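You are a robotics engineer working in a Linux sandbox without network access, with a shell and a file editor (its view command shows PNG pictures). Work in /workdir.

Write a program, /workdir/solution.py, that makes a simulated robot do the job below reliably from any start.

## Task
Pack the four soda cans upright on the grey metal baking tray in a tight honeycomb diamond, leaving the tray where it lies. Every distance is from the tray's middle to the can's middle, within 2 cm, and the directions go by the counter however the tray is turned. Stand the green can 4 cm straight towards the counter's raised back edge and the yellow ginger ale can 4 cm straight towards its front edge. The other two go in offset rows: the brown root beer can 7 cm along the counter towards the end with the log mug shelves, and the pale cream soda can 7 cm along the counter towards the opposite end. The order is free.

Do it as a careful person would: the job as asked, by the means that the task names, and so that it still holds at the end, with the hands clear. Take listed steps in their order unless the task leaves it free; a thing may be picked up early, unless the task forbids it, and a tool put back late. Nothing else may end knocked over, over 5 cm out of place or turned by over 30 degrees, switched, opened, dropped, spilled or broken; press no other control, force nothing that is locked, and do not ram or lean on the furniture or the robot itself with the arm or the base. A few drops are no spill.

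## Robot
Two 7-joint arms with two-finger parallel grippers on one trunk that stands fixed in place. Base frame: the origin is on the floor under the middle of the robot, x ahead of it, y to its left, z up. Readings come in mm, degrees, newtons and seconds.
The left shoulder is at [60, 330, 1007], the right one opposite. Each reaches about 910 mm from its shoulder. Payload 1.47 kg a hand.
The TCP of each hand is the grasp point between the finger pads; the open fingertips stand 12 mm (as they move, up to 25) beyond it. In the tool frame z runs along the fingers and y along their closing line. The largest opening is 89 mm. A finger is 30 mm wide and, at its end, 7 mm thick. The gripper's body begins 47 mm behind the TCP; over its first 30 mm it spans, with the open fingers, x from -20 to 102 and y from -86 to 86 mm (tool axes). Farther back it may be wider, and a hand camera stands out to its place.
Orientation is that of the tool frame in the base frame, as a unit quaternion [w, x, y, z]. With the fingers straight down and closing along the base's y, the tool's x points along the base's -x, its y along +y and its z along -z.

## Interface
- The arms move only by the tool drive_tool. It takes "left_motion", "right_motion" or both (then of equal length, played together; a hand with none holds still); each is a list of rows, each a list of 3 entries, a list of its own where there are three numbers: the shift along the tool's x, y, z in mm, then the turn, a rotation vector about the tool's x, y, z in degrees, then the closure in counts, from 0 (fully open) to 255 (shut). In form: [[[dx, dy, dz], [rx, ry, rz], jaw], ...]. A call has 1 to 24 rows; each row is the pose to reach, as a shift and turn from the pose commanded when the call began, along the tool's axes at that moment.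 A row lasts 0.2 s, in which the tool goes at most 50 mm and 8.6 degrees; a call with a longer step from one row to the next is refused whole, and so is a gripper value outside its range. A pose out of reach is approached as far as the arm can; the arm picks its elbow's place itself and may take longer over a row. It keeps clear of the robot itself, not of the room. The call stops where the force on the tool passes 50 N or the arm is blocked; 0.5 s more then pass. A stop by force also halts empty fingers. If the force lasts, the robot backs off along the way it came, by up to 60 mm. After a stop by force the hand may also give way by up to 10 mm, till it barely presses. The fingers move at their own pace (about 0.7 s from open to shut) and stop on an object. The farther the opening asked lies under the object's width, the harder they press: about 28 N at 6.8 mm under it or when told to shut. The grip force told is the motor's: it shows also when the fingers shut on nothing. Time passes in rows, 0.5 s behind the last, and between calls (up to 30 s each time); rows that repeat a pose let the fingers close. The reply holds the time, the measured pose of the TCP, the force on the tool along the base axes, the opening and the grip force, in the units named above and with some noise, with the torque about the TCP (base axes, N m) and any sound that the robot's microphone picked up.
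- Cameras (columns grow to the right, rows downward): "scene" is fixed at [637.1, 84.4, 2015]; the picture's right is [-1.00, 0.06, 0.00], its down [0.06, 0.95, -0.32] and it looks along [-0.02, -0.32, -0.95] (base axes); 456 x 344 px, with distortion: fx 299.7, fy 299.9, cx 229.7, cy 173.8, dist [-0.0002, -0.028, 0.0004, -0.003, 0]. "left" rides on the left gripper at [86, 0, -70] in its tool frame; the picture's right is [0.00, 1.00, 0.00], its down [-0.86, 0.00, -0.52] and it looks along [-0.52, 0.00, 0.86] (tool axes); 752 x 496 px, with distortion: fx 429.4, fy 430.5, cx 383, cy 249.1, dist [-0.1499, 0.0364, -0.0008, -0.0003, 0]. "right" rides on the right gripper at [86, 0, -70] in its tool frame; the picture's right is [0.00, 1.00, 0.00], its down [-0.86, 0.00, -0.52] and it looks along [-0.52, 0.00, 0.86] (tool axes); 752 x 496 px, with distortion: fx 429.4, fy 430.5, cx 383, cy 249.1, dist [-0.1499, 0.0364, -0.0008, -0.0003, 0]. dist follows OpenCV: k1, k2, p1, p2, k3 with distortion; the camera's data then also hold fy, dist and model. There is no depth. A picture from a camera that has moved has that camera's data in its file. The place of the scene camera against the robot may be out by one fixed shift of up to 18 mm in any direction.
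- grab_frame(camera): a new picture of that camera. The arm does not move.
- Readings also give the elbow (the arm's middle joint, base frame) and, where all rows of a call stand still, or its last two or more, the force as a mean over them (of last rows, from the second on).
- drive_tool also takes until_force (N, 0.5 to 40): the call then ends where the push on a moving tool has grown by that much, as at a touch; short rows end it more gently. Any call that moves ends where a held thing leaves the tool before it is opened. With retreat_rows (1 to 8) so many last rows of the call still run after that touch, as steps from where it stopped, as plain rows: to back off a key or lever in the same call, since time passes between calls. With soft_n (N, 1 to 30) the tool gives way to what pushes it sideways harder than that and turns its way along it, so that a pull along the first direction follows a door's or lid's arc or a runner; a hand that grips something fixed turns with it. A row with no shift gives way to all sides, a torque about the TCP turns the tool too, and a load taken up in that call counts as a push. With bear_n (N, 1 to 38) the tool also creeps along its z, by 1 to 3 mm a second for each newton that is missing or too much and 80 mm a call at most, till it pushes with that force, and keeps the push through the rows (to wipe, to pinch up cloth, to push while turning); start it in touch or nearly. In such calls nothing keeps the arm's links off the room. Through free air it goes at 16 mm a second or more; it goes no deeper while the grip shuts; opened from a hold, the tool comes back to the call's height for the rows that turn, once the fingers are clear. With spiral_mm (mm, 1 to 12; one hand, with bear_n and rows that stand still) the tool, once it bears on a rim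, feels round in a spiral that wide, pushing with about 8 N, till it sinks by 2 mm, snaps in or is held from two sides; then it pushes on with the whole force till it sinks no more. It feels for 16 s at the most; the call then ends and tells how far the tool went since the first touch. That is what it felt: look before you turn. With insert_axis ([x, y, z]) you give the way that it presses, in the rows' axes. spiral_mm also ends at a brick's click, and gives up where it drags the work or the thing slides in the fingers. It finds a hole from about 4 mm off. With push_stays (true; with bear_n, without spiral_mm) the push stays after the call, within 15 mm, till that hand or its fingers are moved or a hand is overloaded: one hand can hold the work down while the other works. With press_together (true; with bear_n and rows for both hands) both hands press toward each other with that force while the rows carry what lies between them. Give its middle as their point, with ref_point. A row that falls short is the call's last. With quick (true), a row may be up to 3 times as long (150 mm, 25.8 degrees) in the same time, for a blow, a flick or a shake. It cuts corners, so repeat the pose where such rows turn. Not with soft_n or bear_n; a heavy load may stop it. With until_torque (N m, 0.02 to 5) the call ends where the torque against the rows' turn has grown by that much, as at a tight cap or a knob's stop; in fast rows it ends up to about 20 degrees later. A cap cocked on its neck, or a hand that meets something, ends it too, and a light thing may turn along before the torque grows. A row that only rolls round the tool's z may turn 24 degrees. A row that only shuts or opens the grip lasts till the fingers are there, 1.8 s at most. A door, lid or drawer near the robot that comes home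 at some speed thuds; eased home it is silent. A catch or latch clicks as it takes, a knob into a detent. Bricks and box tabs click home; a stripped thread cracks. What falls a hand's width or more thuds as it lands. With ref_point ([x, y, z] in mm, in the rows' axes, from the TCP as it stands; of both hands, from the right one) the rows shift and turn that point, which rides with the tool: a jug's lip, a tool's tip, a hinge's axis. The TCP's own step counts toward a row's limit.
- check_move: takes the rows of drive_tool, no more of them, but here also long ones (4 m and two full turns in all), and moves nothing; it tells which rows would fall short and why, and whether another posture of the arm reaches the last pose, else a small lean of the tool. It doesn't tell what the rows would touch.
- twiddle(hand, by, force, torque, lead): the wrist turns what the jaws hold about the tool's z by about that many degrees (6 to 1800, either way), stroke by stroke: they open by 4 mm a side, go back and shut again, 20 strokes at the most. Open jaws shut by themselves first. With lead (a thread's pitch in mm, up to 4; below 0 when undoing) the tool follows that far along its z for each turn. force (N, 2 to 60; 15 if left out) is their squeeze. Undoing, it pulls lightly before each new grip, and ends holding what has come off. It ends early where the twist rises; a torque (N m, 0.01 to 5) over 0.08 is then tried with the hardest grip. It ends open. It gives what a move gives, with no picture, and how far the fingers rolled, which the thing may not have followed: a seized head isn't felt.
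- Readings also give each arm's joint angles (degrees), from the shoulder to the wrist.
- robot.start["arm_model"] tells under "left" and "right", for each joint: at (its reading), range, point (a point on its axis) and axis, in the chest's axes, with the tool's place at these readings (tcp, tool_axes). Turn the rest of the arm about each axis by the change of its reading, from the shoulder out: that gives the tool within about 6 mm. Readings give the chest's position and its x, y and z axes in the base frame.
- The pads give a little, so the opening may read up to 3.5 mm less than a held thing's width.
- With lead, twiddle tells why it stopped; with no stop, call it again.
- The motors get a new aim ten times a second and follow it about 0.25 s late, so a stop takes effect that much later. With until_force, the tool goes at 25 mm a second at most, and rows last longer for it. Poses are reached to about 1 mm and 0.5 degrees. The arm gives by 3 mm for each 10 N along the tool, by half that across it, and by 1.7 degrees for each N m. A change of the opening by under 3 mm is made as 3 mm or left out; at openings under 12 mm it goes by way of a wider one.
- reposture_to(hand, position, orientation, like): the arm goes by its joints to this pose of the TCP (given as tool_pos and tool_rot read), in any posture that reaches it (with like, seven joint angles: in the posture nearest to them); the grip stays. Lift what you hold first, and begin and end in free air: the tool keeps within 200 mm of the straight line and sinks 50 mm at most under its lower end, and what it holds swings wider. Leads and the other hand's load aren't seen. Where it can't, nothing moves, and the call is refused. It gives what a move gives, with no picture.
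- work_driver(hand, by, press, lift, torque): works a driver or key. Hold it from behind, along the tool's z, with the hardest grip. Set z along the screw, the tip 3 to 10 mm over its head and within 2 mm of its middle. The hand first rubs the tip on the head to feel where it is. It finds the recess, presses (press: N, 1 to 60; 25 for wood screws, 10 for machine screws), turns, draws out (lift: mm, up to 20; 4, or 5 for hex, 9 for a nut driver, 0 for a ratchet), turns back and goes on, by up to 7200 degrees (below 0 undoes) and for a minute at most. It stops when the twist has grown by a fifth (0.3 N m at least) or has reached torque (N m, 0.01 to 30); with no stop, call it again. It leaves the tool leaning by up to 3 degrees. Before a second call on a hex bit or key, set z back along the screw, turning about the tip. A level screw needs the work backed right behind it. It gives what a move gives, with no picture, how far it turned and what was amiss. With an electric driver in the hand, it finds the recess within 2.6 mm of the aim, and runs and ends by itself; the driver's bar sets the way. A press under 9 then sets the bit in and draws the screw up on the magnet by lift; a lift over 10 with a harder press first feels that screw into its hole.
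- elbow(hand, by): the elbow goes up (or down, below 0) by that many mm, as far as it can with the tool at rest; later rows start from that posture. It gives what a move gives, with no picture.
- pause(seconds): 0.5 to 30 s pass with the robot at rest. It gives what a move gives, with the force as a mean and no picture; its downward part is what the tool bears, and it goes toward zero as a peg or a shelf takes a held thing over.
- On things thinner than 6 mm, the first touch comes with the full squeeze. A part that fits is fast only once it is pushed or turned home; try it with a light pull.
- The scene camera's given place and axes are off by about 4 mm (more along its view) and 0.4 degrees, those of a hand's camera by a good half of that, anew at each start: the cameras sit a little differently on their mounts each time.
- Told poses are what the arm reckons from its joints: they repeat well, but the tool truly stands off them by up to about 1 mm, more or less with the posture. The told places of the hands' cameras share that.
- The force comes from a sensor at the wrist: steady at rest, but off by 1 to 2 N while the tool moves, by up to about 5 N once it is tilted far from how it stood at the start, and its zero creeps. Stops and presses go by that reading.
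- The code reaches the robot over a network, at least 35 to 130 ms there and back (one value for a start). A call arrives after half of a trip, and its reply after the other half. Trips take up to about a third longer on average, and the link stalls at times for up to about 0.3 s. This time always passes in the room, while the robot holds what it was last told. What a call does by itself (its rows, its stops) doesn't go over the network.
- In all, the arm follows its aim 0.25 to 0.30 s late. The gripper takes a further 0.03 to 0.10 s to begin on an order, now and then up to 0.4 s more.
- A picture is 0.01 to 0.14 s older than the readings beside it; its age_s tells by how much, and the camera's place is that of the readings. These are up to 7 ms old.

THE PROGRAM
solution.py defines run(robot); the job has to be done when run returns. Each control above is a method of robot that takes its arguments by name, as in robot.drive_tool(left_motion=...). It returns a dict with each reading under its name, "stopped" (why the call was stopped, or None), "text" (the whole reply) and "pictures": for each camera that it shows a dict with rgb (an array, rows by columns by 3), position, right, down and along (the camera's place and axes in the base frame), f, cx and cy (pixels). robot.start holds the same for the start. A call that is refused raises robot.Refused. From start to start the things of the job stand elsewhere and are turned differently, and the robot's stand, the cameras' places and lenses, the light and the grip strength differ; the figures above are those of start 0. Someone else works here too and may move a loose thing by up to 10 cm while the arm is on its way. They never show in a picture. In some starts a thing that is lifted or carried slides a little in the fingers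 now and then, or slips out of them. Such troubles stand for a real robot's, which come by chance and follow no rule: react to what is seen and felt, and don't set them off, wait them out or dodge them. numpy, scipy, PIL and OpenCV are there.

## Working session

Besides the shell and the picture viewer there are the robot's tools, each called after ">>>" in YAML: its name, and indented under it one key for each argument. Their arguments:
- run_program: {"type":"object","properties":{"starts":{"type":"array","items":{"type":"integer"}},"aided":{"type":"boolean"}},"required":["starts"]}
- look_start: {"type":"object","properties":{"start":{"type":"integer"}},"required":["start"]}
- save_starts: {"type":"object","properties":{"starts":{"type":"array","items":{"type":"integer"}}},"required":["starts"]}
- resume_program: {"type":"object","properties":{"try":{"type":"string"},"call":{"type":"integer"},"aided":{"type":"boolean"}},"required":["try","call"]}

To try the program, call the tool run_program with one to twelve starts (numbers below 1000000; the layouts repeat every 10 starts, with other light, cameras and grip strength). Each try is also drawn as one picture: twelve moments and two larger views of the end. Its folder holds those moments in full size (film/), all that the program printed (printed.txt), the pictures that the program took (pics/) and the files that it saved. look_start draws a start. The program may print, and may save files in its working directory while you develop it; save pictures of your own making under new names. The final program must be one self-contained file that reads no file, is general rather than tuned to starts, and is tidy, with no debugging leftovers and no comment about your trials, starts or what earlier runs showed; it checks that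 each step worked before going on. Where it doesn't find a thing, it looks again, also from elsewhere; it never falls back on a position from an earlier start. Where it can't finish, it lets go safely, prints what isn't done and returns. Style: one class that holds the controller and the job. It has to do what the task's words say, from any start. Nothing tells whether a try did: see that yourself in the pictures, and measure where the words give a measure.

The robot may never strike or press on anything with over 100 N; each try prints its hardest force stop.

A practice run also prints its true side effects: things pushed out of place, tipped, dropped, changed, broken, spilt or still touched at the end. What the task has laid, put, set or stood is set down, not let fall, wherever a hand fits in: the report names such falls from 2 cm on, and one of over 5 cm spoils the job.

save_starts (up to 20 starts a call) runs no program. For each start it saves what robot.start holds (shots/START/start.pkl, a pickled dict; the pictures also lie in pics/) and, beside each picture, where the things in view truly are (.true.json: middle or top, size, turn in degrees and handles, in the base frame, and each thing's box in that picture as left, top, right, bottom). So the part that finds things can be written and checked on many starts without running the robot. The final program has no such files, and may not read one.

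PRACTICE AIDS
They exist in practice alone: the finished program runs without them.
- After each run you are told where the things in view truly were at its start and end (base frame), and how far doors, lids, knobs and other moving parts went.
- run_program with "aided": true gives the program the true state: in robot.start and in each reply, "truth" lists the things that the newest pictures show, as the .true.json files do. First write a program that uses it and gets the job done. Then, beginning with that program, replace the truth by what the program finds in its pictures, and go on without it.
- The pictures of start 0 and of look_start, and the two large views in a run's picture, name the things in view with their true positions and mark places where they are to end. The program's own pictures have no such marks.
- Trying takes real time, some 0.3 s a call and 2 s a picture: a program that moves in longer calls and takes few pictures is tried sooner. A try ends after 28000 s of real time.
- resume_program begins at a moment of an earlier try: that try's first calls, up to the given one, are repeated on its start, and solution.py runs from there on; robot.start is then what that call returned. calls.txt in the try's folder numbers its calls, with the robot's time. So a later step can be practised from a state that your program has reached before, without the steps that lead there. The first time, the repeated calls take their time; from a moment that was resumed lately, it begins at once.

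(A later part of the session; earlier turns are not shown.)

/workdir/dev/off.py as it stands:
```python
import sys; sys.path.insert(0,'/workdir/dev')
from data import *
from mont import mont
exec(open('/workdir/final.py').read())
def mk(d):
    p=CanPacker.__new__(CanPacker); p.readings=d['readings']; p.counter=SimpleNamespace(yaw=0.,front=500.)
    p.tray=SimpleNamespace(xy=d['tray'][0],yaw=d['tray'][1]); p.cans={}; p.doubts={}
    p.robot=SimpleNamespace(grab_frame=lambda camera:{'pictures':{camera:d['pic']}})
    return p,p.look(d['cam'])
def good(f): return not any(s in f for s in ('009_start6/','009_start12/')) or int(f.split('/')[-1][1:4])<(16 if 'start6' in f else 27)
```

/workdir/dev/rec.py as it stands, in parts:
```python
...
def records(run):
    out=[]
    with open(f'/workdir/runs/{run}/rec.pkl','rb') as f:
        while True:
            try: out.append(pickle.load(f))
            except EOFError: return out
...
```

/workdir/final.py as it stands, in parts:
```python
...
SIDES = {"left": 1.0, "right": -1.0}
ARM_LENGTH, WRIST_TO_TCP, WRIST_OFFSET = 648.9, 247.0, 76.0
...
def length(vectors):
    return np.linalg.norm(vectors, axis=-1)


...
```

View /workdir/runs/013_start7/film.png

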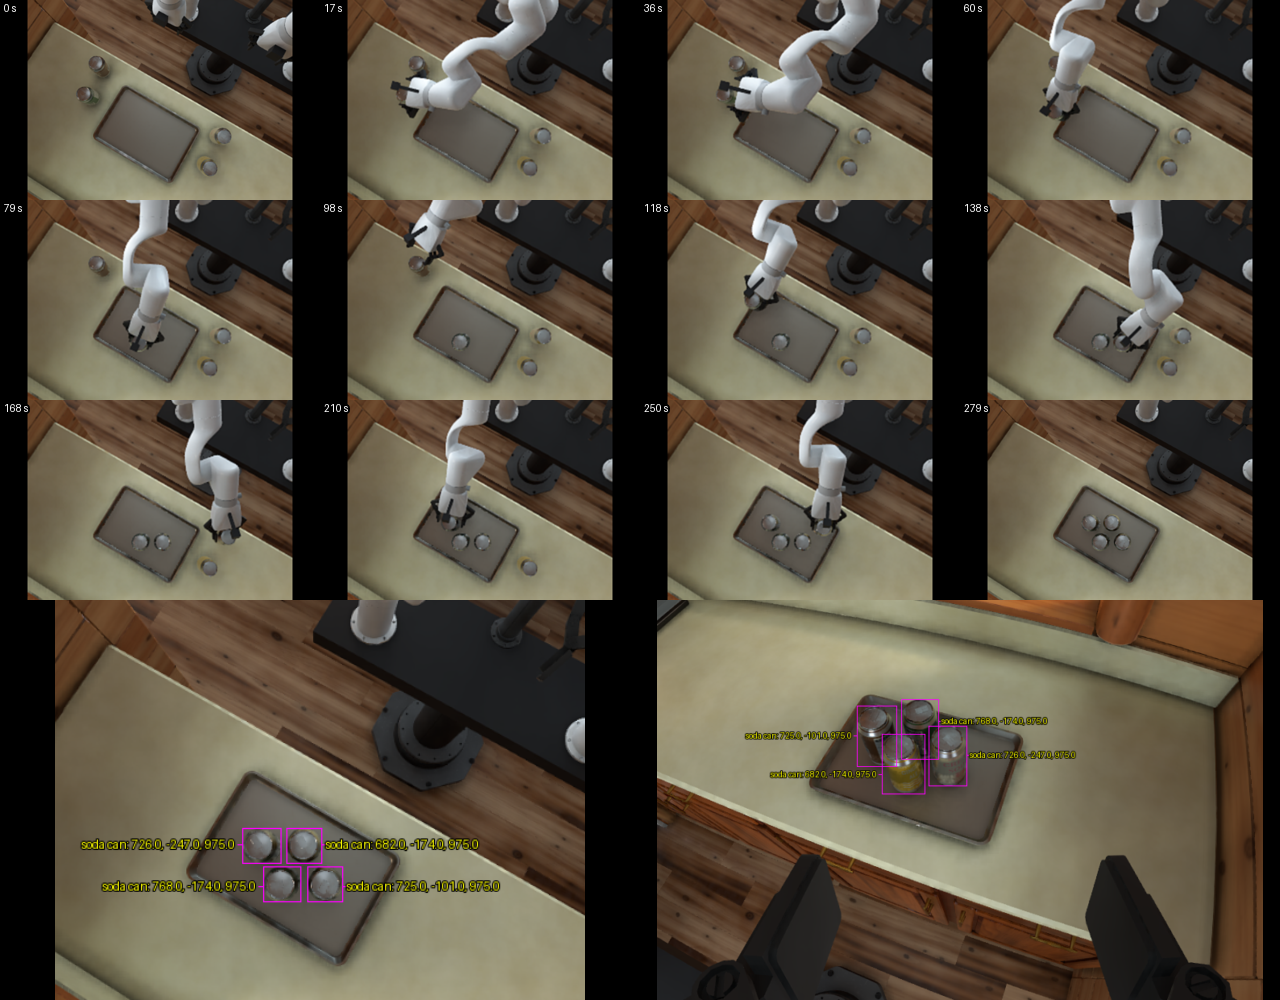

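```bash
cd /workdir; sed -n 1,45p runs/013_start8/log.txt | cut -c1-220; cat dev/rec.py; sed -n 28,42p runs/013_start8/calls.txt | cut -c1-250
```

```text
5 7 update_cans {ging:0.67 gree:0.39 root:0.29 crea:0.94} 
5 7 survey [] {ging:[707.0, 301.0] gree:[717.0, -243.0] root:[587.0, -233.0] crea:[588.0, 308.0]} err [3, 3, 3, 2] tray [798.0, 53.0] 0.0 true [[801.0, 54.0]] namespace(yaw=np.float64(0.0), front=np.float64(500.0))
8 16 update_cans {gree:0.37 ging:0.59 root:0.32 crea:0.83} 
8 16 glance {gree:0.37 ging:0.59 root:0.32 crea:0.83} {ging:[706.0, 301.0] gree:[720.0, -245.0] root:[587.0, -233.0] crea:[588.0, 308.0]} err [3, 3, 3, 2] tray [798.0, 53.0] 0.0 true [[801.0, 54.0]]
10 21 lid_shift [0.0, 0.0, 0.0] 88.8
11 23 take True green right (30, 44) [720.0, -245.0, 64.0] [841.0, 53.0, 16.0] [117.4, -59.0, -102.2, 100.2, -1.0, 34.3, -72.9]
14 25 lid_shift [0.0, 0.0, 0.0] 65.3
15 25 update_cans {ging:0.59 root:0.35 crea:0.71} 
15 25 glance {ging:0.59 root:0.35 crea:0.71} {ging:[706.0, 301.0] gree:[720.0, -245.0] root:[587.0, -233.0] crea:[588.0, 307.0]} err [3, 3, 3, 2] tray [798.0, 53.0] 0.0 true [[801.0, 54.0]]
17 30 lid_shift [-0.0, 0.0, 0.0] 65.3
18 30 update_cans {root:0.35 ging:0.61 crea:0.71} 
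18 30 glance {root:0.35 ging:0.61 crea:0.71} {ging:[706.0, 301.0] gree:[720.0, -245.0] root:[587.0, -233.0] crea:[588.0, 308.0]} err [3, 85, 3, 2] tray [798.0, 53.0] 0.0 true [[801.0, 54.0]]
20 34 lid_shift [0.0, 0.0, 0.0] 65.3
21 34 update_cans {ging:0.60 crea:0.71 root:0.34} 
21 34 glance {ging:0.60 crea:0.71 root:0.34} {ging:[706.0, 301.0] gree:[720.0, -245.0] root:[587.0, -233.0] crea:[588.0, 308.0]} err [3, 109, 3, 2] tray [798.0, 53.0] 0.0 true [[801.0, 54.0]]
23 37 lid_shift [-0.0, 0.0, 0.0] 65.3
24 37 update_cans {ging:0.60 crea:0.71} 
24 37 glance {ging:0.60 crea:0.71} {ging:[706.0, 301.0] gree:[720.0, -245.0] root:[587.0, -233.0] crea:[588.0, 308.0]} err [3, 131, 3, 2] tray [798.0, 53.0] 0.0 true [[801.0, 54.0]]
26 39 lid_shift [-1.0, 0.0, 0.0] 65.3
27 39 update_cans {ging:0.60 crea:0.71} 
27 39 glance {ging:0.60 crea:0.71} {ging:[706.0, 301.0] gree:[720.0, -245.0] root:[587.0, -233.0] crea:[588.0, 308.0]} err [3, 131, 3, 2] tray [798.0, 53.0] 0.0 true [[801.0, 54.0]]
29 42 lid_shift [-0.0, 0.0, 0.0] 65.3
30 42 update_cans {ging:0.59 crea:0.71} 
30 42 glance {ging:0.59 crea:0.71} {ging:[706.0, 301.0] gree:[720.0, -245.0] root:[587.0, -233.0] crea:[588.0, 308.0]} err [3, 131, 3, 2] tray [798.0, 53.0] 0.0 true [[801.0, 54.0]]
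32 45 lid_shift [-0.0, 0.0, 0.0] 65.3
33 45 update_cans {ging:0.58 crea:0.71} 
33 45 glance {ging:0.58 crea:0.71} {ging:[706.0, 301.0] gree:[720.0, -245.0] root:[587.0, -233.0] crea:[588.0, 308.0]} err [3, 131, 3, 2] tray [798.0, 53.0] 0.0 true [[801.0, 54.0]]
35 49 lid_shift [-0.0, 0.0, 0.0] 65.3
36 49 update_cans {ging:0.59 crea:0.71 root:0.29} 
36 49 glance {ging:0.59 crea:0.71 root:0.29} {ging:[706.0, 301.0] gree:[720.0, -245.0] root:[587.0, -233.0] crea:[588.0, 308.0]} err [3, 131, 3, 2] tray [798.0, 53.0] 0.0 true [[801.0, 54.0]]
38 drive_tool STOP stopped in row 13 (right hand): the force on the tool changed by as much as was asked; the
39 59 lid_shift [-1.0, 0.0, 0.0] 65.3
39 59 carry 16 21
42 65 update_cans {gree:0.05} 
43 66 shift_can None {ging:[706.0, 301.0] gree:[790.0, -17.0] root:[587.0, -233.0] crea:[588.0, 308.0]} err [3, 3, 3, 2] tray [798.0, 53.0] 0.0 true [[801.0, 54.0]]
46 70 update_cans {ging:0.67 root:0.29 crea:0.94 gree:0.67} 
46 70 survey [] {ging:[706.0, 301.0] gree:[790.0, -17.0] root:[587.0, -233.0] crea:[588.0, 308.0]} err [3, 3, 3, 2] tray [798.0, 53.0] 0.0 true [[801.0, 54.0]] namespace(yaw=np.float64(0.0), front=np.float64(500.0))
49 75 update_cans {root:0.00 gree:0.83} 
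49 75 glance {root:0.00 gree:0.83} {ging:[706.0, 301.0] gree:[792.0, -15.0] root:[587.0, -233.0] crea:[588.0, 308.0]} err [3, 1, 3, 2] tray [798.0, 53.0] 0.0 true [[801.0, 54.0]]
51 81 lid_shift [0.0, 1.0, 4.0] 88.8
52 83 take True green left (40, 40) [792.0, -15.0, -24.0] [841.0, 53.0, -24.0] [18.3, 40.4, 8.2, 79.5, -19.7, 11.1, 15.2]
55 85 lid_shift [0.0, 0.0, 0.0] 65.3
56 85 update_cans {root:0.00} 
56 85 glance {root:0.00} {ging:[706.0, 301.0] gree:[792.0, -15.0] root:[587.0, -233.0] crea:[588.0, 308.0]} err [3, 1, 3, 2] tray [798.0, 53.0] 0.0 true [[801.0, 54.0]]
58 88 lid_shift [0.0, 0.0, 0.0] 65.3
from off import *
def records(run):
    out=[]
    with open(f'/workdir/runs/{run}/rec.pkl','rb') as f:
        while True:
            try: out.append(pickle.load(f))
            except EOFError: return out
def at(R,n):
    """packer + view + truth for call n (a grab_frame)"""
    rd=next(r[2] for r in R[:n][::-1] if isinstance(r[2],dict) and 'left_tool_pos' in r[2])
    cam=R[n][1]['camera']; pic=dict(R[n][2]['pictures'][cam]); pic['rgb']=cv2.imdecode(pic['rgb'],1)
    T=R[n][2].get('truth',[]); tr=[t for t in T if t['name']=='baking sheet']
    d=dict(pic=pic,cam=cam,readings=rd,tray=(np.array(tr[0]['top'][:2]) if tr else np.zeros(2),0.),C=np.array([t['centre'] for t in T if t['name']=='soda can']).reshape(-1,3))
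    return (*mk(d),d)
def crop(p,v,xy,marks=(),rings=(),half=70):
    g=xy+patch(half,half/150); c,sh=p.sample(v,at_height(g,LID_Z+2))
    im=np.uint8(np.clip((np.exp(c)-20)*1.3,0,255)*(.4+.6*sh[...,None]))
    for r in rings: im[abs(length(g-r)-LID_RADIUS)<.25]=(0,255,255)
    for m in marks: im[length(g-m[:2])<1.2]=(255,0,0)
    return np.ascontiguousarray(im[::-1,::-1,::-1])
28 41.9 s drive_tool
29 42.0 s grab_frame
30 42.7 s grab_frame
31 44.8 s drive_tool
32 44.8 s grab_frame
33 45.6 s grab_frame
34 48.9 s drive_tool
35 48.9 s grab_frame
36 49.7 s grab_frame
37 56.2 s drive_tool
38 59.4 s drive_tool
39 59.5 s grab_frame
40 62.2 s drive_tool
41 64.6 s drive_tool
42 64.7 s grab_frame
```

```bash
cd /workdir/dev; cat > t16.py <<'E'
from rec import *
import sys
R=records(sys.argv[1])
for n in map(int,sys.argv[2:]):
    name,kw,r=R[n]
    print(n,name,{k:(len(v) if isinstance(v,list) else v) for k,v in kw.items()})
    print(r if isinstance(r,str) else r['text'][:1200])
E
python t16.py 013_start8 34 37 38
```

```text
34 drive_tool {'right_motion': 6}
time: 48.9
left_tool_pos: [399.9, 262.7, 1409.7]
left_tool_rot: [0.08, 0.863, -0.144, 0.478]
left_contact_force: [-1.8, -1.2, 0.6]
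left_torque: [0.11, -0.14, 0.11]
left_grip_width: 88.8
left_grasp_force: 0.1
left_joint angles: [9.3, -45.0, -2.1, 107.6, 10.0, 60.4, -12.2]
left_elbow: [-108.0, 358.8, 1251.1]
right_tool_pos: [830.5, 42.0, 1033.9]
right_tool_rot: [-0.07, 0.858, 0.123, 0.494]
right_contact_force: [-1.0, 0.2, -3.1]
right_torque: [-0.05, 0.03, -0.07]
right_grip_width: 65.3
right_grasp_force: 28.5
right_joint angles: [175.0, -79.9, -87.7, 57.1, -124.1, 51.3, 49.1]
right_elbow: [352.1, -302.8, 1060.9]
right hand out of reach, approached as far as the arm can: row 5 (row 5: joint 1 at its end (1 is at the shoulder); short by 8.0 mm and 0.0 degrees)
right joints allow a turn about the tool's z of: [120.0, -220.0]
chest position: [0.1, 0.1, 1007.1]
chest axes: [[1.0, 0.0, -0.0001], [0.0, 1.0, 0.0], [0.0001, 0.0, 1.0]]
37 drive_tool {'right_motion': 24, 'until_force': 5}
time: 56.2
left_tool_pos: [399.8, 262.7, 1409.7]
left_tool_rot: [0.08, 0.863, -0.145, 0.478]
left_contact_force: [-1.6, -1.1, 0.1]
left_torque: [0.07, -0.19, 0.09]
left_grip_width: 88.8
left_grasp_force: 0.0
left_joint angles: [9.3, -45.0, -2.1, 107.6, 10.0, 60.4, -12.2]
left_elbow: [-108.0, 358.8, 1251.1]
right_tool_pos: [782.8, -18.2, 1027.7]
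right_tool_rot: [-0.045, 0.862, 0.079, 0.498]
right_contact_force: [-0.5, 0.9, -3.2]
right_torque: [-0.09, 0.06, -0.12]
right_grip_width: 65.3
right_grasp_force: 28.4
right_joint angles: [157.2, -74.8, -88.5, 83.6, -126.9, 58.9, 65.0]
right_elbow: [341.0, -391.1, 1084.8]
right joints allow a turn about the tool's z of: [140.0, -250.0]
chest position: [0.1, 0.1, 1007.1]
chest axes: [[1.0, 0.0, -0.0001], [0.0, 1.0, 0.0], [0.0001, 0.0, 1.0]]
38 drive_tool {'right_motion': 15, 'until_force': 5}
time: 59.4
left_tool_pos: [399.8, 262.7, 1409.7]
left_tool_rot: [0.079, 0.863, -0.144, 0.478]
left_contact_force: [-1.6, -1.2, 0.1]
left_torque: [0.08, -0.17, 0.1]
left_grip_width: 88.8
left_grasp_force: 0.0
left_joint angles: [9.3, -45.0, -2.1, 107.6, 10.0, 60.4, -12.2]
left_elbow: [-108.0, 358.8, 1251.1]
right_tool_pos: [782.2, -18.2, 992.7]
right_tool_rot: [-0.045, 0.862, 0.079, 0.498]
right_contact_force: [-0.9, 0.9, -1.6]
right_torque: [-0.05, 0.0, -0.15]
right_grip_width: 65.3
right_grasp_force: 28.4
right_joint angles: [156.6, -76.6, -91.2, 85.4, -130.1, 57.3, 68.3]
right_elbow: [342.8, -395.0, 1074.0]
right joints allow a turn about the tool's z of: [130.0, -260.0]
chest position: [-0.0, 0.1, 1007.1]
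chest axes: [[1.0, 0.0, -0.0001], [0.0, 1.0, 0.0], [0.0001, 0.0, 1.0]]
stopped in row 13 (right hand): the force on the tool changed by as much as was asked; the commanded pose now lies on the row's line, as far along as the tool got
```

```bash
cd /workdir/dev; cat > t17.py <<'E'
from rec import *
import sys,glob,os
for run in sys.argv[1:]:
    R=records(run); C=None; worst=[]
    for n,(name,kw,r) in enumerate(R):
        if isinstance(r,str): continue
        if 'truth' in r:
            c=[t['centre'] for t in r['truth'] if t['name']=='soda can']
            if len(c)==4: C=np.array(c)
        if 'left_elbow' not in r or C is None: continue
        for h in SIDES:
            ax=Rotation.from_quat(np.roll(r[h+'_tool_rot'],-1)).as_matrix(); tcp=np.array(r[h+'_tool_pos']); e=np.array(r[h+'_elbow'])
            w=tcp-WRIST_TO_TCP*ax[:,2]
            pts=e+(w-e)*np.linspace(0,1,20)[:,None]
            d=np.hypot(np.maximum(length(pts[:,None,:2]-C[:,:2])-33,0),np.maximum(pts[:,None,2]-1036,0)).min()
            worst.append((round(d),n,h,e.round().tolist(),w.round().tolist(),r[h+'_joint angles']))
    print(run,min(worst)); print('   lowest elbow',min(worst,key=lambda x:x[3][2]))
    for n,(name,kw,r) in enumerate(R):
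        if not isinstance(r,str):
            for l in r.get('text','').split('\n'):
                if 'reach' in l or 'blocked' in l or 'itself' in l: print('   ',n,l[:200])
E
python t17.py 013_start{1,2,3,7,8,9}
```

```text
013_start1 (142, 86, 'left', [307.0, 371.0, 1168.0], [678.0, 248.0, 1154.0], [-16.7, 48.9, 36.5, 72.9, -43.0, 17.7, 16.6])
   lowest elbow (210, 132, 'left', [273.0, 142.0, 1096.0], [648.0, 14.0, 1117.0], [50.2, 66.5, -55.2, 58.0, 17.5, 20.1, 37.8])
013_start2 (161, 89, 'left', [255.0, 271.0, 1224.0], [599.0, 121.0, 1154.0], [16.1, 33.0, 2.8, 90.5, -24.3, 6.7, 24.3])
   lowest elbow (192, 37, 'right', [269.0, -169.0, 1145.0], [663.0, -82.0, 1190.0], [45.6, 54.7, -43.7, 57.9, 53.4, 36.0, -25.7])
013_start3 (179, 80, 'right', [265.0, -286.0, 1218.0], [602.0, -67.0, 1153.0], [7.4, 35.2, 19.1, 81.4, -69.0, 39.8, 81.4])
   lowest elbow (202, 9, 'right', [253.0, -149.0, 1143.0], [656.0, -255.0, 1131.0], [-125.7, -59.9, 103.4, 91.2, 7.6, 44.3, 69.8])
013_start7 (164, 105, 'right', [233.0, -308.0, 1248.0], [534.0, -45.0, 1153.0], [-2.7, 27.2, 35.3, 95.9, -77.8, 45.8, 92.0])
   lowest elbow (201, 11, 'right', [255.0, -171.0, 1166.0], [661.0, -271.0, 1151.0], [-129.3, -54.0, 108.0, 89.0, 5.0, 46.8, 68.8])
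013_start8 (104, 38, 'right', [343.0, -395.0, 1074.0], [572.0, -57.0, 1116.0], [156.6, -76.6, -91.2, 85.4, -130.1, 57.3, 68.3])
   lowest elbow (117, 34, 'right', [352.0, -303.0, 1061.0], [625.0, -18.0, 1158.0], [175.0, -79.9, -87.7, 57.1, -124.1, 51.3, 49.1])
    34 right hand out of reach, approached as far as the arm can: row 5 (row 5: joint 1 at its end (1 is at the shoulder); short by 8.0 mm and 0.0 degrees)
013_start9 (165, 83, 'right', [240.0, -305.0, 1243.0], [574.0, -93.0, 1156.0], [1.8, 28.0, 22.2, 92.0, -71.1, 37.7, 84.4])
   lowest elbow (209, 39, 'right', [274.0, -390.0, 1204.0], [659.0, -244.0, 1210.0], [-26.0, 41.3, 48.8, 79.2, -45.8, 40.6, 24.6])
```

```bash
cd /workdir/dev; cat > anom.py <<'E'
"""print only unusual events of dev runs"""
import sys,re,glob,os,pickle
import numpy as np
from rec import records
for run in sorted(glob.glob('/workdir/runs/'+sys.argv[1]+'_start*'),key=lambda s:int(s.split('start')[-1])):
    name=os.path.basename(run); L=open(run+'/log.txt').read().split('\n'); out=[]
    for l in L:
        if 'take False' in l or 'REFUSED' in l: out.append(l[:130])
        m=re.search(r'lid_shift \[(.*?)\] (\S+)',l)
        if m:
            v=np.array(eval(m.group(1)))
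            if (float(m.group(2))<70 and np.linalg.norm(v)>=7) or np.linalg.norm(v[:2])>5: out.append(l[:80])
        m=re.search(r'carry (\d+) (\d+)',l)
        if m and m.group(1)!=m.group(2): out.append(l)
        if 'STOP' in l and 'as much as was asked' not in l: out.append(l[:140])
        if ' survey ' in l:
            if 'survey []' not in l: out.append(l[:200])
            m=re.search(r'err \[(.*?)\]',l)
            if m and max(eval('['+m.group(1)+']'),default=0)>10: out.append(l[:200])
    R=records(name); prev=None; pt=None; lastgrip=-9
    for n,(nm,kw,r) in enumerate(R):
        if isinstance(r,str): continue
        for l in r.get('text','').split('\n'):
            if 'out of reach' in l or 'blocked' in l or 'thud' in l or 'sound' in l: out.append(f'{n} {l[:150]}')
        tr=[t['top'][:2] for t in r.get('truth',[]) if t['name']=='baking sheet']
        if tr:
            if pt is not None and np.linalg.norm(np.subtract(tr[0],pt))>2: out.append(f'{n} TRAY {pt}->{tr[0]}')
            pt=tr[0]
    print('==',name,'moves',sum(' shift_can ' in l for l in L),'calls',len(R)); [print('  ',o) for o in out]
E
python anom.py 013
```

```text
== 013_start1 moves 4 calls 187
== 013_start2 moves 4 calls 196
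== 013_start3 moves 4 calls 187
== 013_start7 moves 5 calls 212
   14 27 lid_shift [0.0, 1.0, 30.0] 66.0
   17 30 lid_shift [0.0, 0.0, 30.0] 66.0
   17 30 carry 0 20
== 013_start8 moves 5 calls 213
   39 59 carry 16 21
   34 right hand out of reach, approached as far as the arm can: row 5 (row 5: joint 1 at its end (1 is at the shoulder); short by 8.0 mm and 0.0 degrees)
== 013_start9 moves 4 calls 190
```

>>> run_program:
  starts: [44,45,50,51,52,53,56,57,58,59,64,65]
  aided: true

```text
start 44: the program ran to its end; ended at 255 s after 198 calls; force stops 0; side effects: none; picture: runs/014_start44/film.png
truly, at the start (base frame, mm): soda can middle [720.0, -245.0, 971.0], turned 0.0 degrees; baking sheet top [762.0, 23.0, 914.0], turned 90.0 degrees; soda can middle [720.0, 315.0, 971.0], turned 0.0 degrees; soda can middle [590.0, -235.0, 971.0], turned 0.0 degrees; soda can middle [580.0, 296.0, 971.0], turned -97.0 degrees
truly, at the end (base frame, mm): soda can middle [802.0, 26.0, 975.0], turned -19.0 degrees; baking sheet top [762.0, 23.0, 914.0], turned 90.0 degrees; soda can middle [720.0, 24.0, 975.0], turned 5.0 degrees; soda can middle [761.0, 99.0, 975.0], turned 32.0 degrees; soda can middle [760.0, -49.0, 975.0], turned -124.0 degrees
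truly, parts that move: sideboard right drawer slides from 0 (shut) to 384 (open) mm: 0 at the start, 0 to 0 on the way, 0 at the end; sideboard left drawer slides from 0 (shut) to 384 (open) mm: 0 at the start, 0 to 0 on the way, 0 at the end; coffee cabinet right drawer slides from 0 (shut) to 384 (open) mm: 0 at the start, 0 to 0 on the way, 0 at the end
All four cans stand in their places.

start 45: the program ran to its end; ended at 248 s after 198 calls; force stops 0; side effects: none; picture: runs/014_start45/film.png
truly, at the start (base frame, mm): soda can middle [720.0, -255.0, 971.0], turned 0.0 degrees; baking sheet top [763.0, 26.0, 914.0], turned 90.0 degrees; soda can middle [731.0, 294.0, 971.0], turned -95.0 degrees; soda can middle [590.0, -245.0, 971.0], turned 0.0 degrees; soda can middle [595.0, 310.0, 971.0], turned -2.0 degrees
truly, at the end (base frame, mm): soda can middle [805.0, 28.0, 975.0], turned -16.0 degrees; soda can middle [719.0, 28.0, 975.0], turned -86.0 degrees; soda can middle [762.0, 102.0, 975.0], turned 31.0 degrees; soda can middle [763.0, -45.0, 975.0], turned -26.0 degrees
truly, parts that move: sideboard left drawer slides from 0 (shut) to 384 (open) mm: 0 at the start, 0 to 0 on the way, 0 at the end; sideboard right drawer slides from 0 (shut) to 384 (open) mm: 0 at the start, 0 to 0 on the way, 0 at the end; coffee cabinet right drawer slides from 0 (shut) to 384 (open) mm: 0 at the start, 0 to 0 on the way, 0 at the end
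All four cans stand in their places.

start 50: the program ran to its end; ended at 241 s after 183 calls; force stops 0; side effects: none; picture: runs/014_start50/film.png
truly, at the start (base frame, mm): soda can middle [720.0, -408.0, 971.0], turned 0.0 degrees; baking sheet top [819.0, -131.0, 914.0], turned 90.0 degrees; soda can middle [720.0, 152.0, 971.0], turned 0.0 degrees; soda can middle [599.0, -410.0, 971.0], turned -9.0 degrees; soda can middle [602.0, 165.0, 971.0], turned -8.0 degrees
truly, at the end (base frame, mm): soda can middle [856.0, -132.0, 975.0], turned 48.0 degrees; baking sheet top [819.0, -131.0, 914.0], turned 90.0 degrees; soda can middle [771.0, -132.0, 975.0], turned -39.0 degrees; soda can middle [814.0, -58.0, 975.0], turned -16.0 degrees; soda can middle [814.0, -205.0, 975.0], turned -23.0 degrees
truly, parts that move: sideboard right drawer slides from 0 (shut) to 384 (open) mm: 0 at the start, 0 to 0 on the way, 0 at the end; sideboard left drawer slides from 0 (shut) to 384 (open) mm: 0 at the start, 0 to 0 on the way, 0 at the end; coffee cabinet right drawer slides from 0 (shut) to 384 (open) mm: 0 at the start, 0 to 0 on the way, 0 at the end
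All four cans stand in their places.

start 51: the program ran to its end; ended at 256 s after 186 calls; force stops 0; side effects: none; picture: runs/014_start51/film.png
truly, at the start (base frame, mm): soda can middle [720.0, -183.0, 971.0], turned 0.0 degrees; baking sheet top [871.0, 119.0, 914.0], turned 90.0 degrees; soda can middle [720.0, 377.0, 971.0], turned 0.0 degrees; soda can middle [598.0, -209.0, 971.0], turned 8.0 degrees; soda can middle [613.0, 381.0, 971.0], turned -84.0 degrees
truly, at the end (base frame, mm): soda can middle [913.0, 119.0, 975.0], turned 64.0 degrees; baking sheet top [871.0, 119.0, 914.0], turned 90.0 degrees; soda can middle [828.0, 120.0, 975.0], turned 1.0 degrees; soda can middle [872.0, 192.0, 975.0], turned 32.0 degrees; soda can middle [870.0, 46.0, 975.0], turned -76.0 degrees
truly, parts that move: sideboard left drawer slides from 0 (shut) to 384 (open) mm: 0 at the start, 0 to 0 on the way, 0 at the end; coffee cabinet right drawer slides from 0 (shut) to 384 (open) mm: 0 at the start, 0 to 0 on the way, 0 at the end
All four cans stand in their places.

start 52: the program ran to its end; ended at 582 s after 453 calls; force stops 0; side effects: none; picture: runs/014_start52/film.png
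truly, at the start (base frame, mm): soda can middle [701.0, -272.0, 971.0], turned -82.0 degrees; baking sheet top [786.0, -10.0, 914.0], turned 90.0 degrees; soda can middle [709.0, 280.0, 971.0], turned 0.0 degrees; soda can middle [579.0, -270.0, 971.0], turned 0.0 degrees; soda can middle [579.0, 270.0, 971.0], turned 0.0 degrees
truly, at the end (base frame, mm): soda can middle [832.0, -7.0, 975.0], turned -92.0 degrees; baking sheet top [787.0, -8.0, 914.0], turned 90.0 degrees; soda can middle [741.0, -10.0, 975.0], turned -27.0 degrees; soda can middle [784.0, 64.0, 975.0], turned 27.0 degrees; soda can middle [787.0, -84.0, 975.0], turned -26.0 degrees
truly, parts that move: sideboard right drawer slides from 0 (shut) to 384 (open) mm: 0 at the start, 0 to 0 on the way, 0 at the end; sideboard left drawer slides from 0 (shut) to 384 (open) mm: 0 at the start, 0 to 0 on the way, 0 at the end; coffee cabinet right drawer slides from 0 (shut) to 384 (open) mm: 0 at the start, 0 to 0 on the way, 0 at the end
All four cans stand in their places.

start 53: the program ran to its end; ended at 298 s after 232 calls; force stops 0; side effects: none; picture: runs/014_start53/film.png
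truly, at the start (base frame, mm): soda can middle [720.0, -456.0, 971.0], turned 0.0 degrees; baking sheet top [795.0, -195.0, 914.0], turned 90.0 degrees; soda can middle [720.0, 104.0, 971.0], turned 0.0 degrees; soda can middle [600.0, -469.0, 971.0], turned -178.0 degrees; soda can middle [627.0, 99.0, 971.0], turned 176.0 degrees
truly, at the end (base frame, mm): soda can middle [835.0, -196.0, 975.0], turned 81.0 degrees; baking sheet top [795.0, -195.0, 914.0], turned 90.0 degrees; soda can middle [751.0, -195.0, 975.0], turned -13.0 degrees; soda can middle [793.0, -120.0, 975.0], turned -174.0 degrees; soda can middle [794.0, -271.0, 975.0], turned 168.0 degrees
truly, parts that move: sideboard right drawer slides from 0 (shut) to 384 (open) mm: 0 at the start, 0 to 0 on the way, 0 at the end; sideboard left drawer slides from 0 (shut) to 384 (open) mm: 0 at the start, 0 to 0 on the way, 0 at the end
All four cans stand in their places.

start 56: the program ran to its end; ended at 272 s after 211 calls; force stops 0; side effects: none; picture: runs/014_start56/film.png
truly, at the start (base frame, mm): soda can middle [720.0, -259.0, 971.0], turned 0.0 degrees; baking sheet top [812.0, 28.0, 914.0], turned 90.0 degrees; soda can middle [720.0, 301.0, 971.0], turned 0.0 degrees; soda can middle [607.0, -247.0, 971.0], turned 9.0 degrees; soda can middle [607.0, 306.0, 971.0], turned -99.0 degrees
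truly, at the end (base frame, mm): soda can middle [856.0, 29.0, 975.0], turned -6.0 degrees; baking sheet top [812.0, 28.0, 914.0], turned 90.0 degrees; soda can middle [766.0, 30.0, 975.0], turned -5.0 degrees; soda can middle [810.0, 104.0, 975.0], turned 50.0 degrees; soda can middle [811.0, -45.0, 975.0], turned -122.0 degrees
truly, parts that move: sideboard left drawer slides from 0 (shut) to 384 (open) mm: 0 at the start, 0 to 0 on the way, 0 at the end; sideboard right drawer slides from 0 (shut) to 384 (open) mm: 0 at the start, 0 to 0 on the way, 0 at the end; coffee cabinet right drawer slides from 0 (shut) to 384 (open) mm: 0 at the start, 0 to 0 on the way, 0 at the end
All four cans stand in their places.

start 57: the program ran to its end; ended at 250 s after 189 calls; force stops 0; side effects: none; picture: runs/014_start57/film.png
truly, at the start (base frame, mm): soda can middle [720.0, -459.0, 971.0], turned 0.0 degrees; baking sheet top [730.0, -175.0, 914.0], turned 90.0 degrees; soda can middle [720.0, 101.0, 971.0], turned 0.0 degrees; soda can middle [591.0, -485.0, 971.0], turned 92.0 degrees; soda can middle [590.0, 91.0, 971.0], turned 0.0 degrees
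truly, at the end (base frame, mm): soda can middle [772.0, -176.0, 975.0], turned 79.0 degrees; baking sheet top [730.0, -175.0, 914.0], turned 90.0 degrees; soda can middle [686.0, -176.0, 975.0], turned -32.0 degrees; soda can middle [729.0, -101.0, 975.0], turned 92.0 degrees; soda can middle [729.0, -250.0, 975.0], turned -16.0 degrees
truly, parts that move: sideboard right drawer slides from 0 (shut) to 384 (open) mm: 0 at the start, 0 to 0 on the way, 0 at the end; sideboard left drawer slides from 0 (shut) to 384 (open) mm: 0 at the start, 0 to 0 on the way, 0 at the end
All four cans stand in their places.

start 58: the program ran to its end; ended at 302 s after 229 calls; force stops 0; side effects: none; picture: runs/014_start58/film.png
truly, at the start (base frame, mm): soda can middle [720.0, -242.0, 971.0], turned 0.0 degrees; baking sheet top [801.0, 54.0, 914.0], turned 90.0 degrees; soda can middle [709.0, 302.0, 971.0], turned -172.0 degrees; soda can middle [590.0, -232.0, 971.0], turned 0.0 degrees; soda can middle [590.0, 308.0, 971.0], turned 0.0 degrees
truly, at the end (base frame, mm): soda can middle [844.0, 55.0, 975.0], turned -52.0 degrees; baking sheet top [801.0, 54.0, 914.0], turned 90.0 degrees; soda can middle [759.0, 55.0, 975.0], turned -146.0 degrees; soda can middle [801.0, 128.0, 975.0], turned 24.0 degrees; soda can middle [800.0, -19.0, 975.0], turned -21.0 degrees
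truly, parts that move: sideboard left drawer slides from 0 (shut) to 384 (open) mm: 0 at the start, 0 to 0 on the way, 0 at the end; sideboard right drawer slides from 0 (shut) to 384 (open) mm: 0 at the start, 0 to 0 on the way, 0 at the end; coffee cabinet right drawer slides from 0 (shut) to 384 (open) mm: 0 at the start, 0 to 0 on the way, 0 at the end
All four cans stand in their places.

start 59: the program ran to its end; ended at 246 s after 189 calls; force stops 0; side effects: none; picture: runs/014_start59/film.png
truly, at the start (base frame, mm): soda can middle [720.0, -497.0, 971.0], turned 0.0 degrees; baking sheet top [762.0, -223.0, 914.0], turned 90.0 degrees; soda can middle [698.0, 41.0, 971.0], turned 82.0 degrees; soda can middle [590.0, -487.0, 971.0], turned 0.0 degrees; soda can middle [590.0, 53.0, 971.0], turned 0.0 degrees
truly, at the end (base frame, mm): soda can middle [806.0, -219.0, 975.0], turned 56.0 degrees; baking sheet top [762.0, -223.0, 914.0], turned 90.0 degrees; soda can middle [719.0, -220.0, 975.0], turned 48.0 degrees; soda can middle [764.0, -146.0, 975.0], turned -1.0 degrees; soda can middle [763.0, -295.0, 975.0], turned -16.0 degrees
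truly, parts that move: sideboard right drawer slides from 0 (shut) to 384 (open) mm: 0 at the start, 0 to 0 on the way, 0 at the end; sideboard left drawer slides from 0 (shut) to 384 (open) mm: 0 at the start, 0 to 0 on the way, 0 at the end
All four cans stand in their places.

start 64: the program ran to its end; ended at 237 s after 192 calls; force stops 0; side effects: none; picture: runs/014_start64/film.png
truly, at the start (base frame, mm): soda can middle [720.0, -245.0, 971.0], turned 0.0 degrees; baking sheet top [762.0, 23.0, 914.0], turned 90.0 degrees; soda can middle [720.0, 315.0, 971.0], turned 0.0 degrees; soda can middle [590.0, -235.0, 971.0], turned 0.0 degrees; soda can middle [580.0, 296.0, 971.0], turned -97.0 degrees
truly, at the end (base frame, mm): soda can middle [807.0, 21.0, 975.0], turned -17.0 degrees; baking sheet top [762.0, 23.0, 914.0], turned 90.0 degrees; soda can middle [723.0, 24.0, 975.0], turned 1.0 degrees; soda can middle [765.0, 97.0, 975.0], turned 33.0 degrees; soda can middle [765.0, -54.0, 975.0], turned -122.0 degrees
truly, parts that move: sideboard right drawer slides from 0 (shut) to 384 (open) mm: 0 at the start, 0 to 0 on the way, 0 at the end; sideboard left drawer slides from 0 (shut) to 384 (open) mm: 0 at the start, 0 to 0 on the way, 0 at the end; coffee cabinet right drawer slides from 0 (shut) to 384 (open) mm: 0 at the start, 0 to 0 on the way, 0 at the end
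All four cans stand in their places.

start 65: the program ran to its end; ended at 269 s after 217 calls; force stops 0; side effects: none; picture: runs/014_start65/film.png
truly, at the start (base frame, mm): soda can middle [720.0, -255.0, 971.0], turned 0.0 degrees; baking sheet top [763.0, 26.0, 914.0], turned 90.0 degrees; soda can middle [731.0, 294.0, 971.0], turned -95.0 degrees; soda can middle [590.0, -245.0, 971.0], turned 0.0 degrees; soda can middle [595.0, 310.0, 971.0], turned -2.0 degrees
truly, at the end (base frame, mm): soda can middle [802.0, 28.0, 975.0], turned -16.0 degrees; baking sheet top [763.0, 26.0, 914.0], turned 90.0 degrees; soda can middle [720.0, 26.0, 975.0], turned -84.0 degrees; soda can middle [763.0, 101.0, 975.0], turned 30.0 degrees; soda can middle [761.0, -46.0, 975.0], turned -16.0 degrees
truly, parts that move: sideboard left drawer slides from 0 (shut) to 384 (open) mm: 0 at the start, 0 to 0 on the way, 0 at the end; sideboard right drawer slides from 0 (shut) to 384 (open) mm: 0 at the start, 0 to 0 on the way, 0 at the end; coffee cabinet right drawer slides from 0 (shut) to 384 (open) mm: 0 at the start, 0 to 0 on the way, 0 at the end
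All four cans stand in their places.
```

```bash
cd /workdir/dev; python anom.py 014
```

```text
== 014_start44 moves 4 calls 199
== 014_start45 moves 4 calls 199
== 014_start50 moves 4 calls 184
== 014_start51 moves 4 calls 187
== 014_start52 moves 13 calls 454
   57 83 lid_shift [6.0, 2.0, 42.0] 64.9
   60 86 lid_shift [8.0, -0.0, 44.0] 64.0
   63 90 lid_shift [7.0, 0.0, 42.0] 64.0
   63 90 carry 4 25
   155 203 lid_shift [0.0, 0.0, 8.0] 65.1
   158 208 lid_shift [0.0, 0.0, 8.0] 65.1
   158 208 carry 23 26
   174 231 lid_shift [0.0, -2.0, 28.0] 65.1
   177 234 lid_shift [-0.0, -0.0, 30.0] 65.1
   177 234 carry 0 3
   239 312 lid_shift [0.0, -0.0, 8.0] 65.1
   242 317 lid_shift [0.0, -0.0, 8.0] 65.1
   242 317 carry 19 22
   304 395 lid_shift [0.0, 0.0, 8.0] 65.1
   360 472 lid_shift [2.0, 0.0, 46.0] 65.6
   363 475 lid_shift [2.0, 0.0, 44.0] 65.6
   363 475 carry 0 1
   56 TRAY [786.0, -10.0]->[787.0, -8.0]
== 014_start53 moves 5 calls 233
   164 219 lid_shift [5.0, 0.0, 46.0] 65.7
   167 222 lid_shift [5.0, 1.0, 48.0] 65.7
   170 225 lid_shift [5.0, 0.0, 48.0] 65.7
   173 228 lid_shift [5.0, 0.0, 48.0] 65.7
   176 230 lid_shift [6.0, 0.0, 46.0] 65.7
   179 234 lid_shift [4.0, 0.0, 46.0] 65.7
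   179 234 carry 5 23
== 014_start56 moves 5 calls 212
== 014_start57 moves 4 calls 190
== 014_start58 moves 6 calls 230
   39 64 carry 16 21
   187 250 lid_shift [14.0, 2.0, 34.0] 50.7
   189 drive_tool STOP stopped in row 3 (left hand): the held thing left the tool; the commanded pose is now the 
   189 253 carry 10 18
   34 right hand out of reach, approached as far as the arm can: row 5 (row 5: joint 1 at its end (1 is at the shoulder); short by 10.0 mm and 0.0 degrees)
== 014_start59 moves 4 calls 190
== 014_start64 moves 4 calls 193
== 014_start65 moves 5 calls 218
   133 168 lid_shift [0.0, -0.0, 8.0] 65.2
   136 173 carry 21 26
```

```bash
cd /workdir; grep -v -e update_cans -e glance -e survey runs/014_start52/log.txt | cut -c1-175 | grep -v 'lid_shift \[-\?[01].0, -\?[01].0, -\?[02].0\]' | grep -v STOP
```

```text
10 22 lid_shift [2.0, -1.0, 6.0] 88.9
11 24 take True green right (45, 21) [700.0, -270.0, 40.0] [829.0, -10.0, 24.0] [39.0, 15.9, -44.7, 107.7, 66.0, 42.7, -85.4]
38 54 carry 19 19
42 60 shift_can None {ging:[710.0, 277.0] root:[579.0, -269.0] gree:[828.0, -10.0] crea:[581.0, 267.0]} err [3, 1, 1, 4] tray [786.0, -10.0] 0.0 true [[786.0, -10.0]]
51 76 take True root beer left (40, 40) [580.0, -272.0, -48.0] [786.0, 64.0, -16.0] [37.0, 38.1, 13.7, 83.7, -29.9, 10.1, 22.9]
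54 78 lid_shift [-0.0, 0.0, 6.0] 65.1
57 83 lid_shift [6.0, 2.0, 42.0] 64.9
60 86 lid_shift [8.0, -0.0, 44.0] 64.0
63 90 lid_shift [7.0, 0.0, 42.0] 64.0
63 90 carry 4 25
67 96 shift_can None {ging:[710.0, 277.0] root:[619.0, -247.0] gree:[828.0, -10.0] crea:[581.0, 267.0]} err [3, 2, 3, 4] tray [786.0, -10.0] 0.0 true [[788.0, -8.0]]
76 111 take True root beer left (40, 40) [619.0, -247.0, -48.0] [786.0, 64.0, -16.0] [35.6, 39.4, 12.2, 82.0, -15.3, 9.5, 7.1]
112 150 carry 22 22
116 156 shift_can None {ging:[710.0, 277.0] root:[787.0, 62.0] gree:[828.0, -10.0] crea:[581.0, 267.0]} err [3, 4, 3, 4] tray [786.0, -10.0] 0.0 true [[787.0, -8.0]]
125 172 take True cream soda right (40, 40) [578.0, 269.0, 48.0] [786.0, -84.0, 24.0] [35.4, 37.8, 15.6, 84.1, -33.3, 10.7, 25.5]
131 178 lid_shift [0.0, -0.0, 4.0] 65.1
134 181 lid_shift [0.0, 0.0, 4.0] 65.1
137 184 lid_shift [0.0, -1.0, 4.0] 65.1
140 187 lid_shift [0.0, 0.0, 4.0] 65.1
143 190 lid_shift [0.0, 0.0, 4.0] 65.1
146 194 lid_shift [0.0, 0.0, 4.0] 65.1
149 196 lid_shift [0.0, 0.0, 4.0] 65.1
152 199 lid_shift [0.0, 0.0, 4.0] 65.1
155 203 lid_shift [0.0, 0.0, 8.0] 65.1
158 208 lid_shift [0.0, 0.0, 8.0] 65.1
158 208 carry 23 26
162 214 shift_can None {ging:[706.0, 279.0] root:[787.0, 62.0] gree:[828.0, -10.0] crea:[744.0, -42.0]} err [3, 4, 3, 1] tray [786.0, -10.0] 0.0 true [[787.0, -8.0]]
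171 229 take True cream soda right (40, 40) [744.0, -42.0, 24.0] [786.0, -84.0, 24.0] [18.5, 27.0, 4.4, 101.4, -3.8, 1.9, 1.0]
174 231 lid_shift [0.0, -2.0, 28.0] 65.1
177 234 lid_shift [-0.0, -0.0, 30.0] 65.1
177 234 carry 0 3
181 240 shift_can None {ging:[706.0, 279.0] root:[787.0, 62.0] gree:[828.0, -10.0] crea:[745.0, -42.0]} err [3, 4, 3, 1] tray [786.0, -10.0] 0.0 true [[787.0, -8.0]]
190 256 take True cream soda right (40, 40) [746.0, -42.0, 24.0] [786.0, -84.0, 24.0] [17.9, 27.3, 5.1, 100.8, -3.3, 2.0, 0.8]
196 261 lid_shift [1.0, 0.0, 4.0] 65.1
199 266 carry 3 3
203 272 shift_can None {ging:[706.0, 279.0] root:[787.0, 62.0] gree:[828.0, -10.0] crea:[786.0, -83.0]} err [3, 4, 3, 1] tray [786.0, -10.0] 0.0 true [[787.0, -8.0]]
211 285 lid_shift [2.0, 0.0, 4.0] 88.9
212 287 take True ginger ale left (40, 40) [711.0, 279.0, -8.0] [743.0, -10.0, 0.0] [6.0, 12.6, 4.1, 119.7, 45.2, -3.1, -44.5]
218 292 lid_shift [-0.0, 0.0, 4.0] 65.1
221 296 lid_shift [-0.0, -0.0, 4.0] 65.1
224 299 lid_shift [-0.0, -0.0, 4.0] 65.1
227 301 lid_shift [-0.0, 0.0, 4.0] 65.1
230 304 lid_shift [-0.0, 0.0, 4.0] 65.1
233 307 lid_shift [-0.0, 0.0, 4.0] 65.1
236 310 lid_shift [0.0, 0.0, 4.0] 65.1
239 312 lid_shift [0.0, -0.0, 8.0] 65.1
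242 317 lid_shift [0.0, -0.0, 8.0] 65.1
242 317 carry 19 22
246 323 shift_can None {ging:[708.0, 17.0] root:[787.0, 62.0] gree:[828.0, -10.0] crea:[786.0, -83.0]} err [3, 4, 3, 1] tray [786.0, -10.0] 0.0 true [[787.0, -8.0]]
255 338 take True ginger ale right (40, 40) [705.0, 19.0, 24.0] [743.0, -10.0, 0.0] [22.8, 25.7, 3.1, 101.3, -36.2, 3.6, 36.1]
267 351 carry 3 3
271 357 shift_can None {ging:[744.0, -10.0] root:[787.0, 62.0] gree:[840.0, -7.0] crea:[786.0, -83.0]} err [0, 4, 10, 1] tray [786.0, -10.0] 0.0 true [[787.0, -8.0]]
279 371 lid_shift [2.0, 0.0, 4.0] 75.9
280 373 take True ginger ale left (40, 40) [747.0, -11.0, 0.0] [642.0, 230.0, -8.0] [11.9, 36.1, 24.9, 82.4, -71.5, 35.8, 77.6]
304 395 lid_shift [0.0, 0.0, 8.0] 65.1
307 398 lid_shift [-0.0, 0.0, 6.0] 65.1
310 403 lid_shift [0.0, 0.0, 6.0] 65.1
310 403 carry 18 18
314 410 shift_can None {ging:[641.0, 229.0] root:[787.0, 62.0] gree:[840.0, -7.0] crea:[786.0, -83.0]} err [2, 4, 10, 1] tray [786.0, -10.0] 0.0 true [[787.0, -8.0]]
323 425 take True cream soda right (40, 40) [786.0, -83.0, 16.0] [906.0, -274.0, 8.0] [16.2, 31.5, 1.4, 93.6, -19.1, 5.1, 19.5]
344 448 carry 14 14
348 454 shift_can None {ging:[641.0, 229.0] root:[787.0, 62.0] gree:[840.0, -7.0] crea:[907.0, -275.0]} err [2, 4, 10, 1] tray [786.0, -10.0] 0.0 true [[787.0, -8.0]]
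357 470 take True green right (25, 44) [831.0, -8.0, 56.0] [829.0, -10.0, 64.0] [26.5, 51.7, -19.2, 61.3, 91.1, 44.1, -94.5]
360 472 lid_shift [2.0, 0.0, 46.0] 65.6
363 475 lid_shift [2.0, 0.0, 44.0] 65.6
363 475 carry 0 1
367 481 shift_can None {ging:[641.0, 229.0] root:[787.0, 62.0] gree:[833.0, -7.0] crea:[907.0, -275.0]} err [2, 4, 1, 1] tray [786.0, -10.0] 0.0 true [[787.0, -8.0]]
375 494 lid_shift [1.0, 0.0, 4.0] 88.9
376 496 take True cream soda right (40, 40) [907.0, -275.0, 8.0] [786.0, -84.0, 16.0] [6.5, 50.3, -4.5, 62.1, 17.9, 18.4, -17.4]
400 520 carry 14 14
404 526 shift_can None {ging:[641.0, 229.0] root:[787.0, 62.0] gree:[833.0, -7.0] crea:[786.0, -85.0]} err [2, 4, 1, 1] tray [786.0, -10.0] 0.0 true [[787.0, -8.0]]
412 540 lid_shift [1.0, 0.0, 4.0] 88.9
413 542 take True ginger ale left (40, 40) [641.0, 229.0, -8.0] [743.0, -10.0, 0.0] [-1.1, 2.8, 2.0, 130.0, -64.7, -5.6, 60.1]
446 574 carry 18 18
450 580 shift_can None {ging:[744.0, -11.0] root:[787.0, 62.0] gree:[833.0, -7.0] crea:[786.0, -85.0]} err [3, 4, 1, 1] tray [786.0, -10.0] 0.0 true [[787.0, -8.0]]
```

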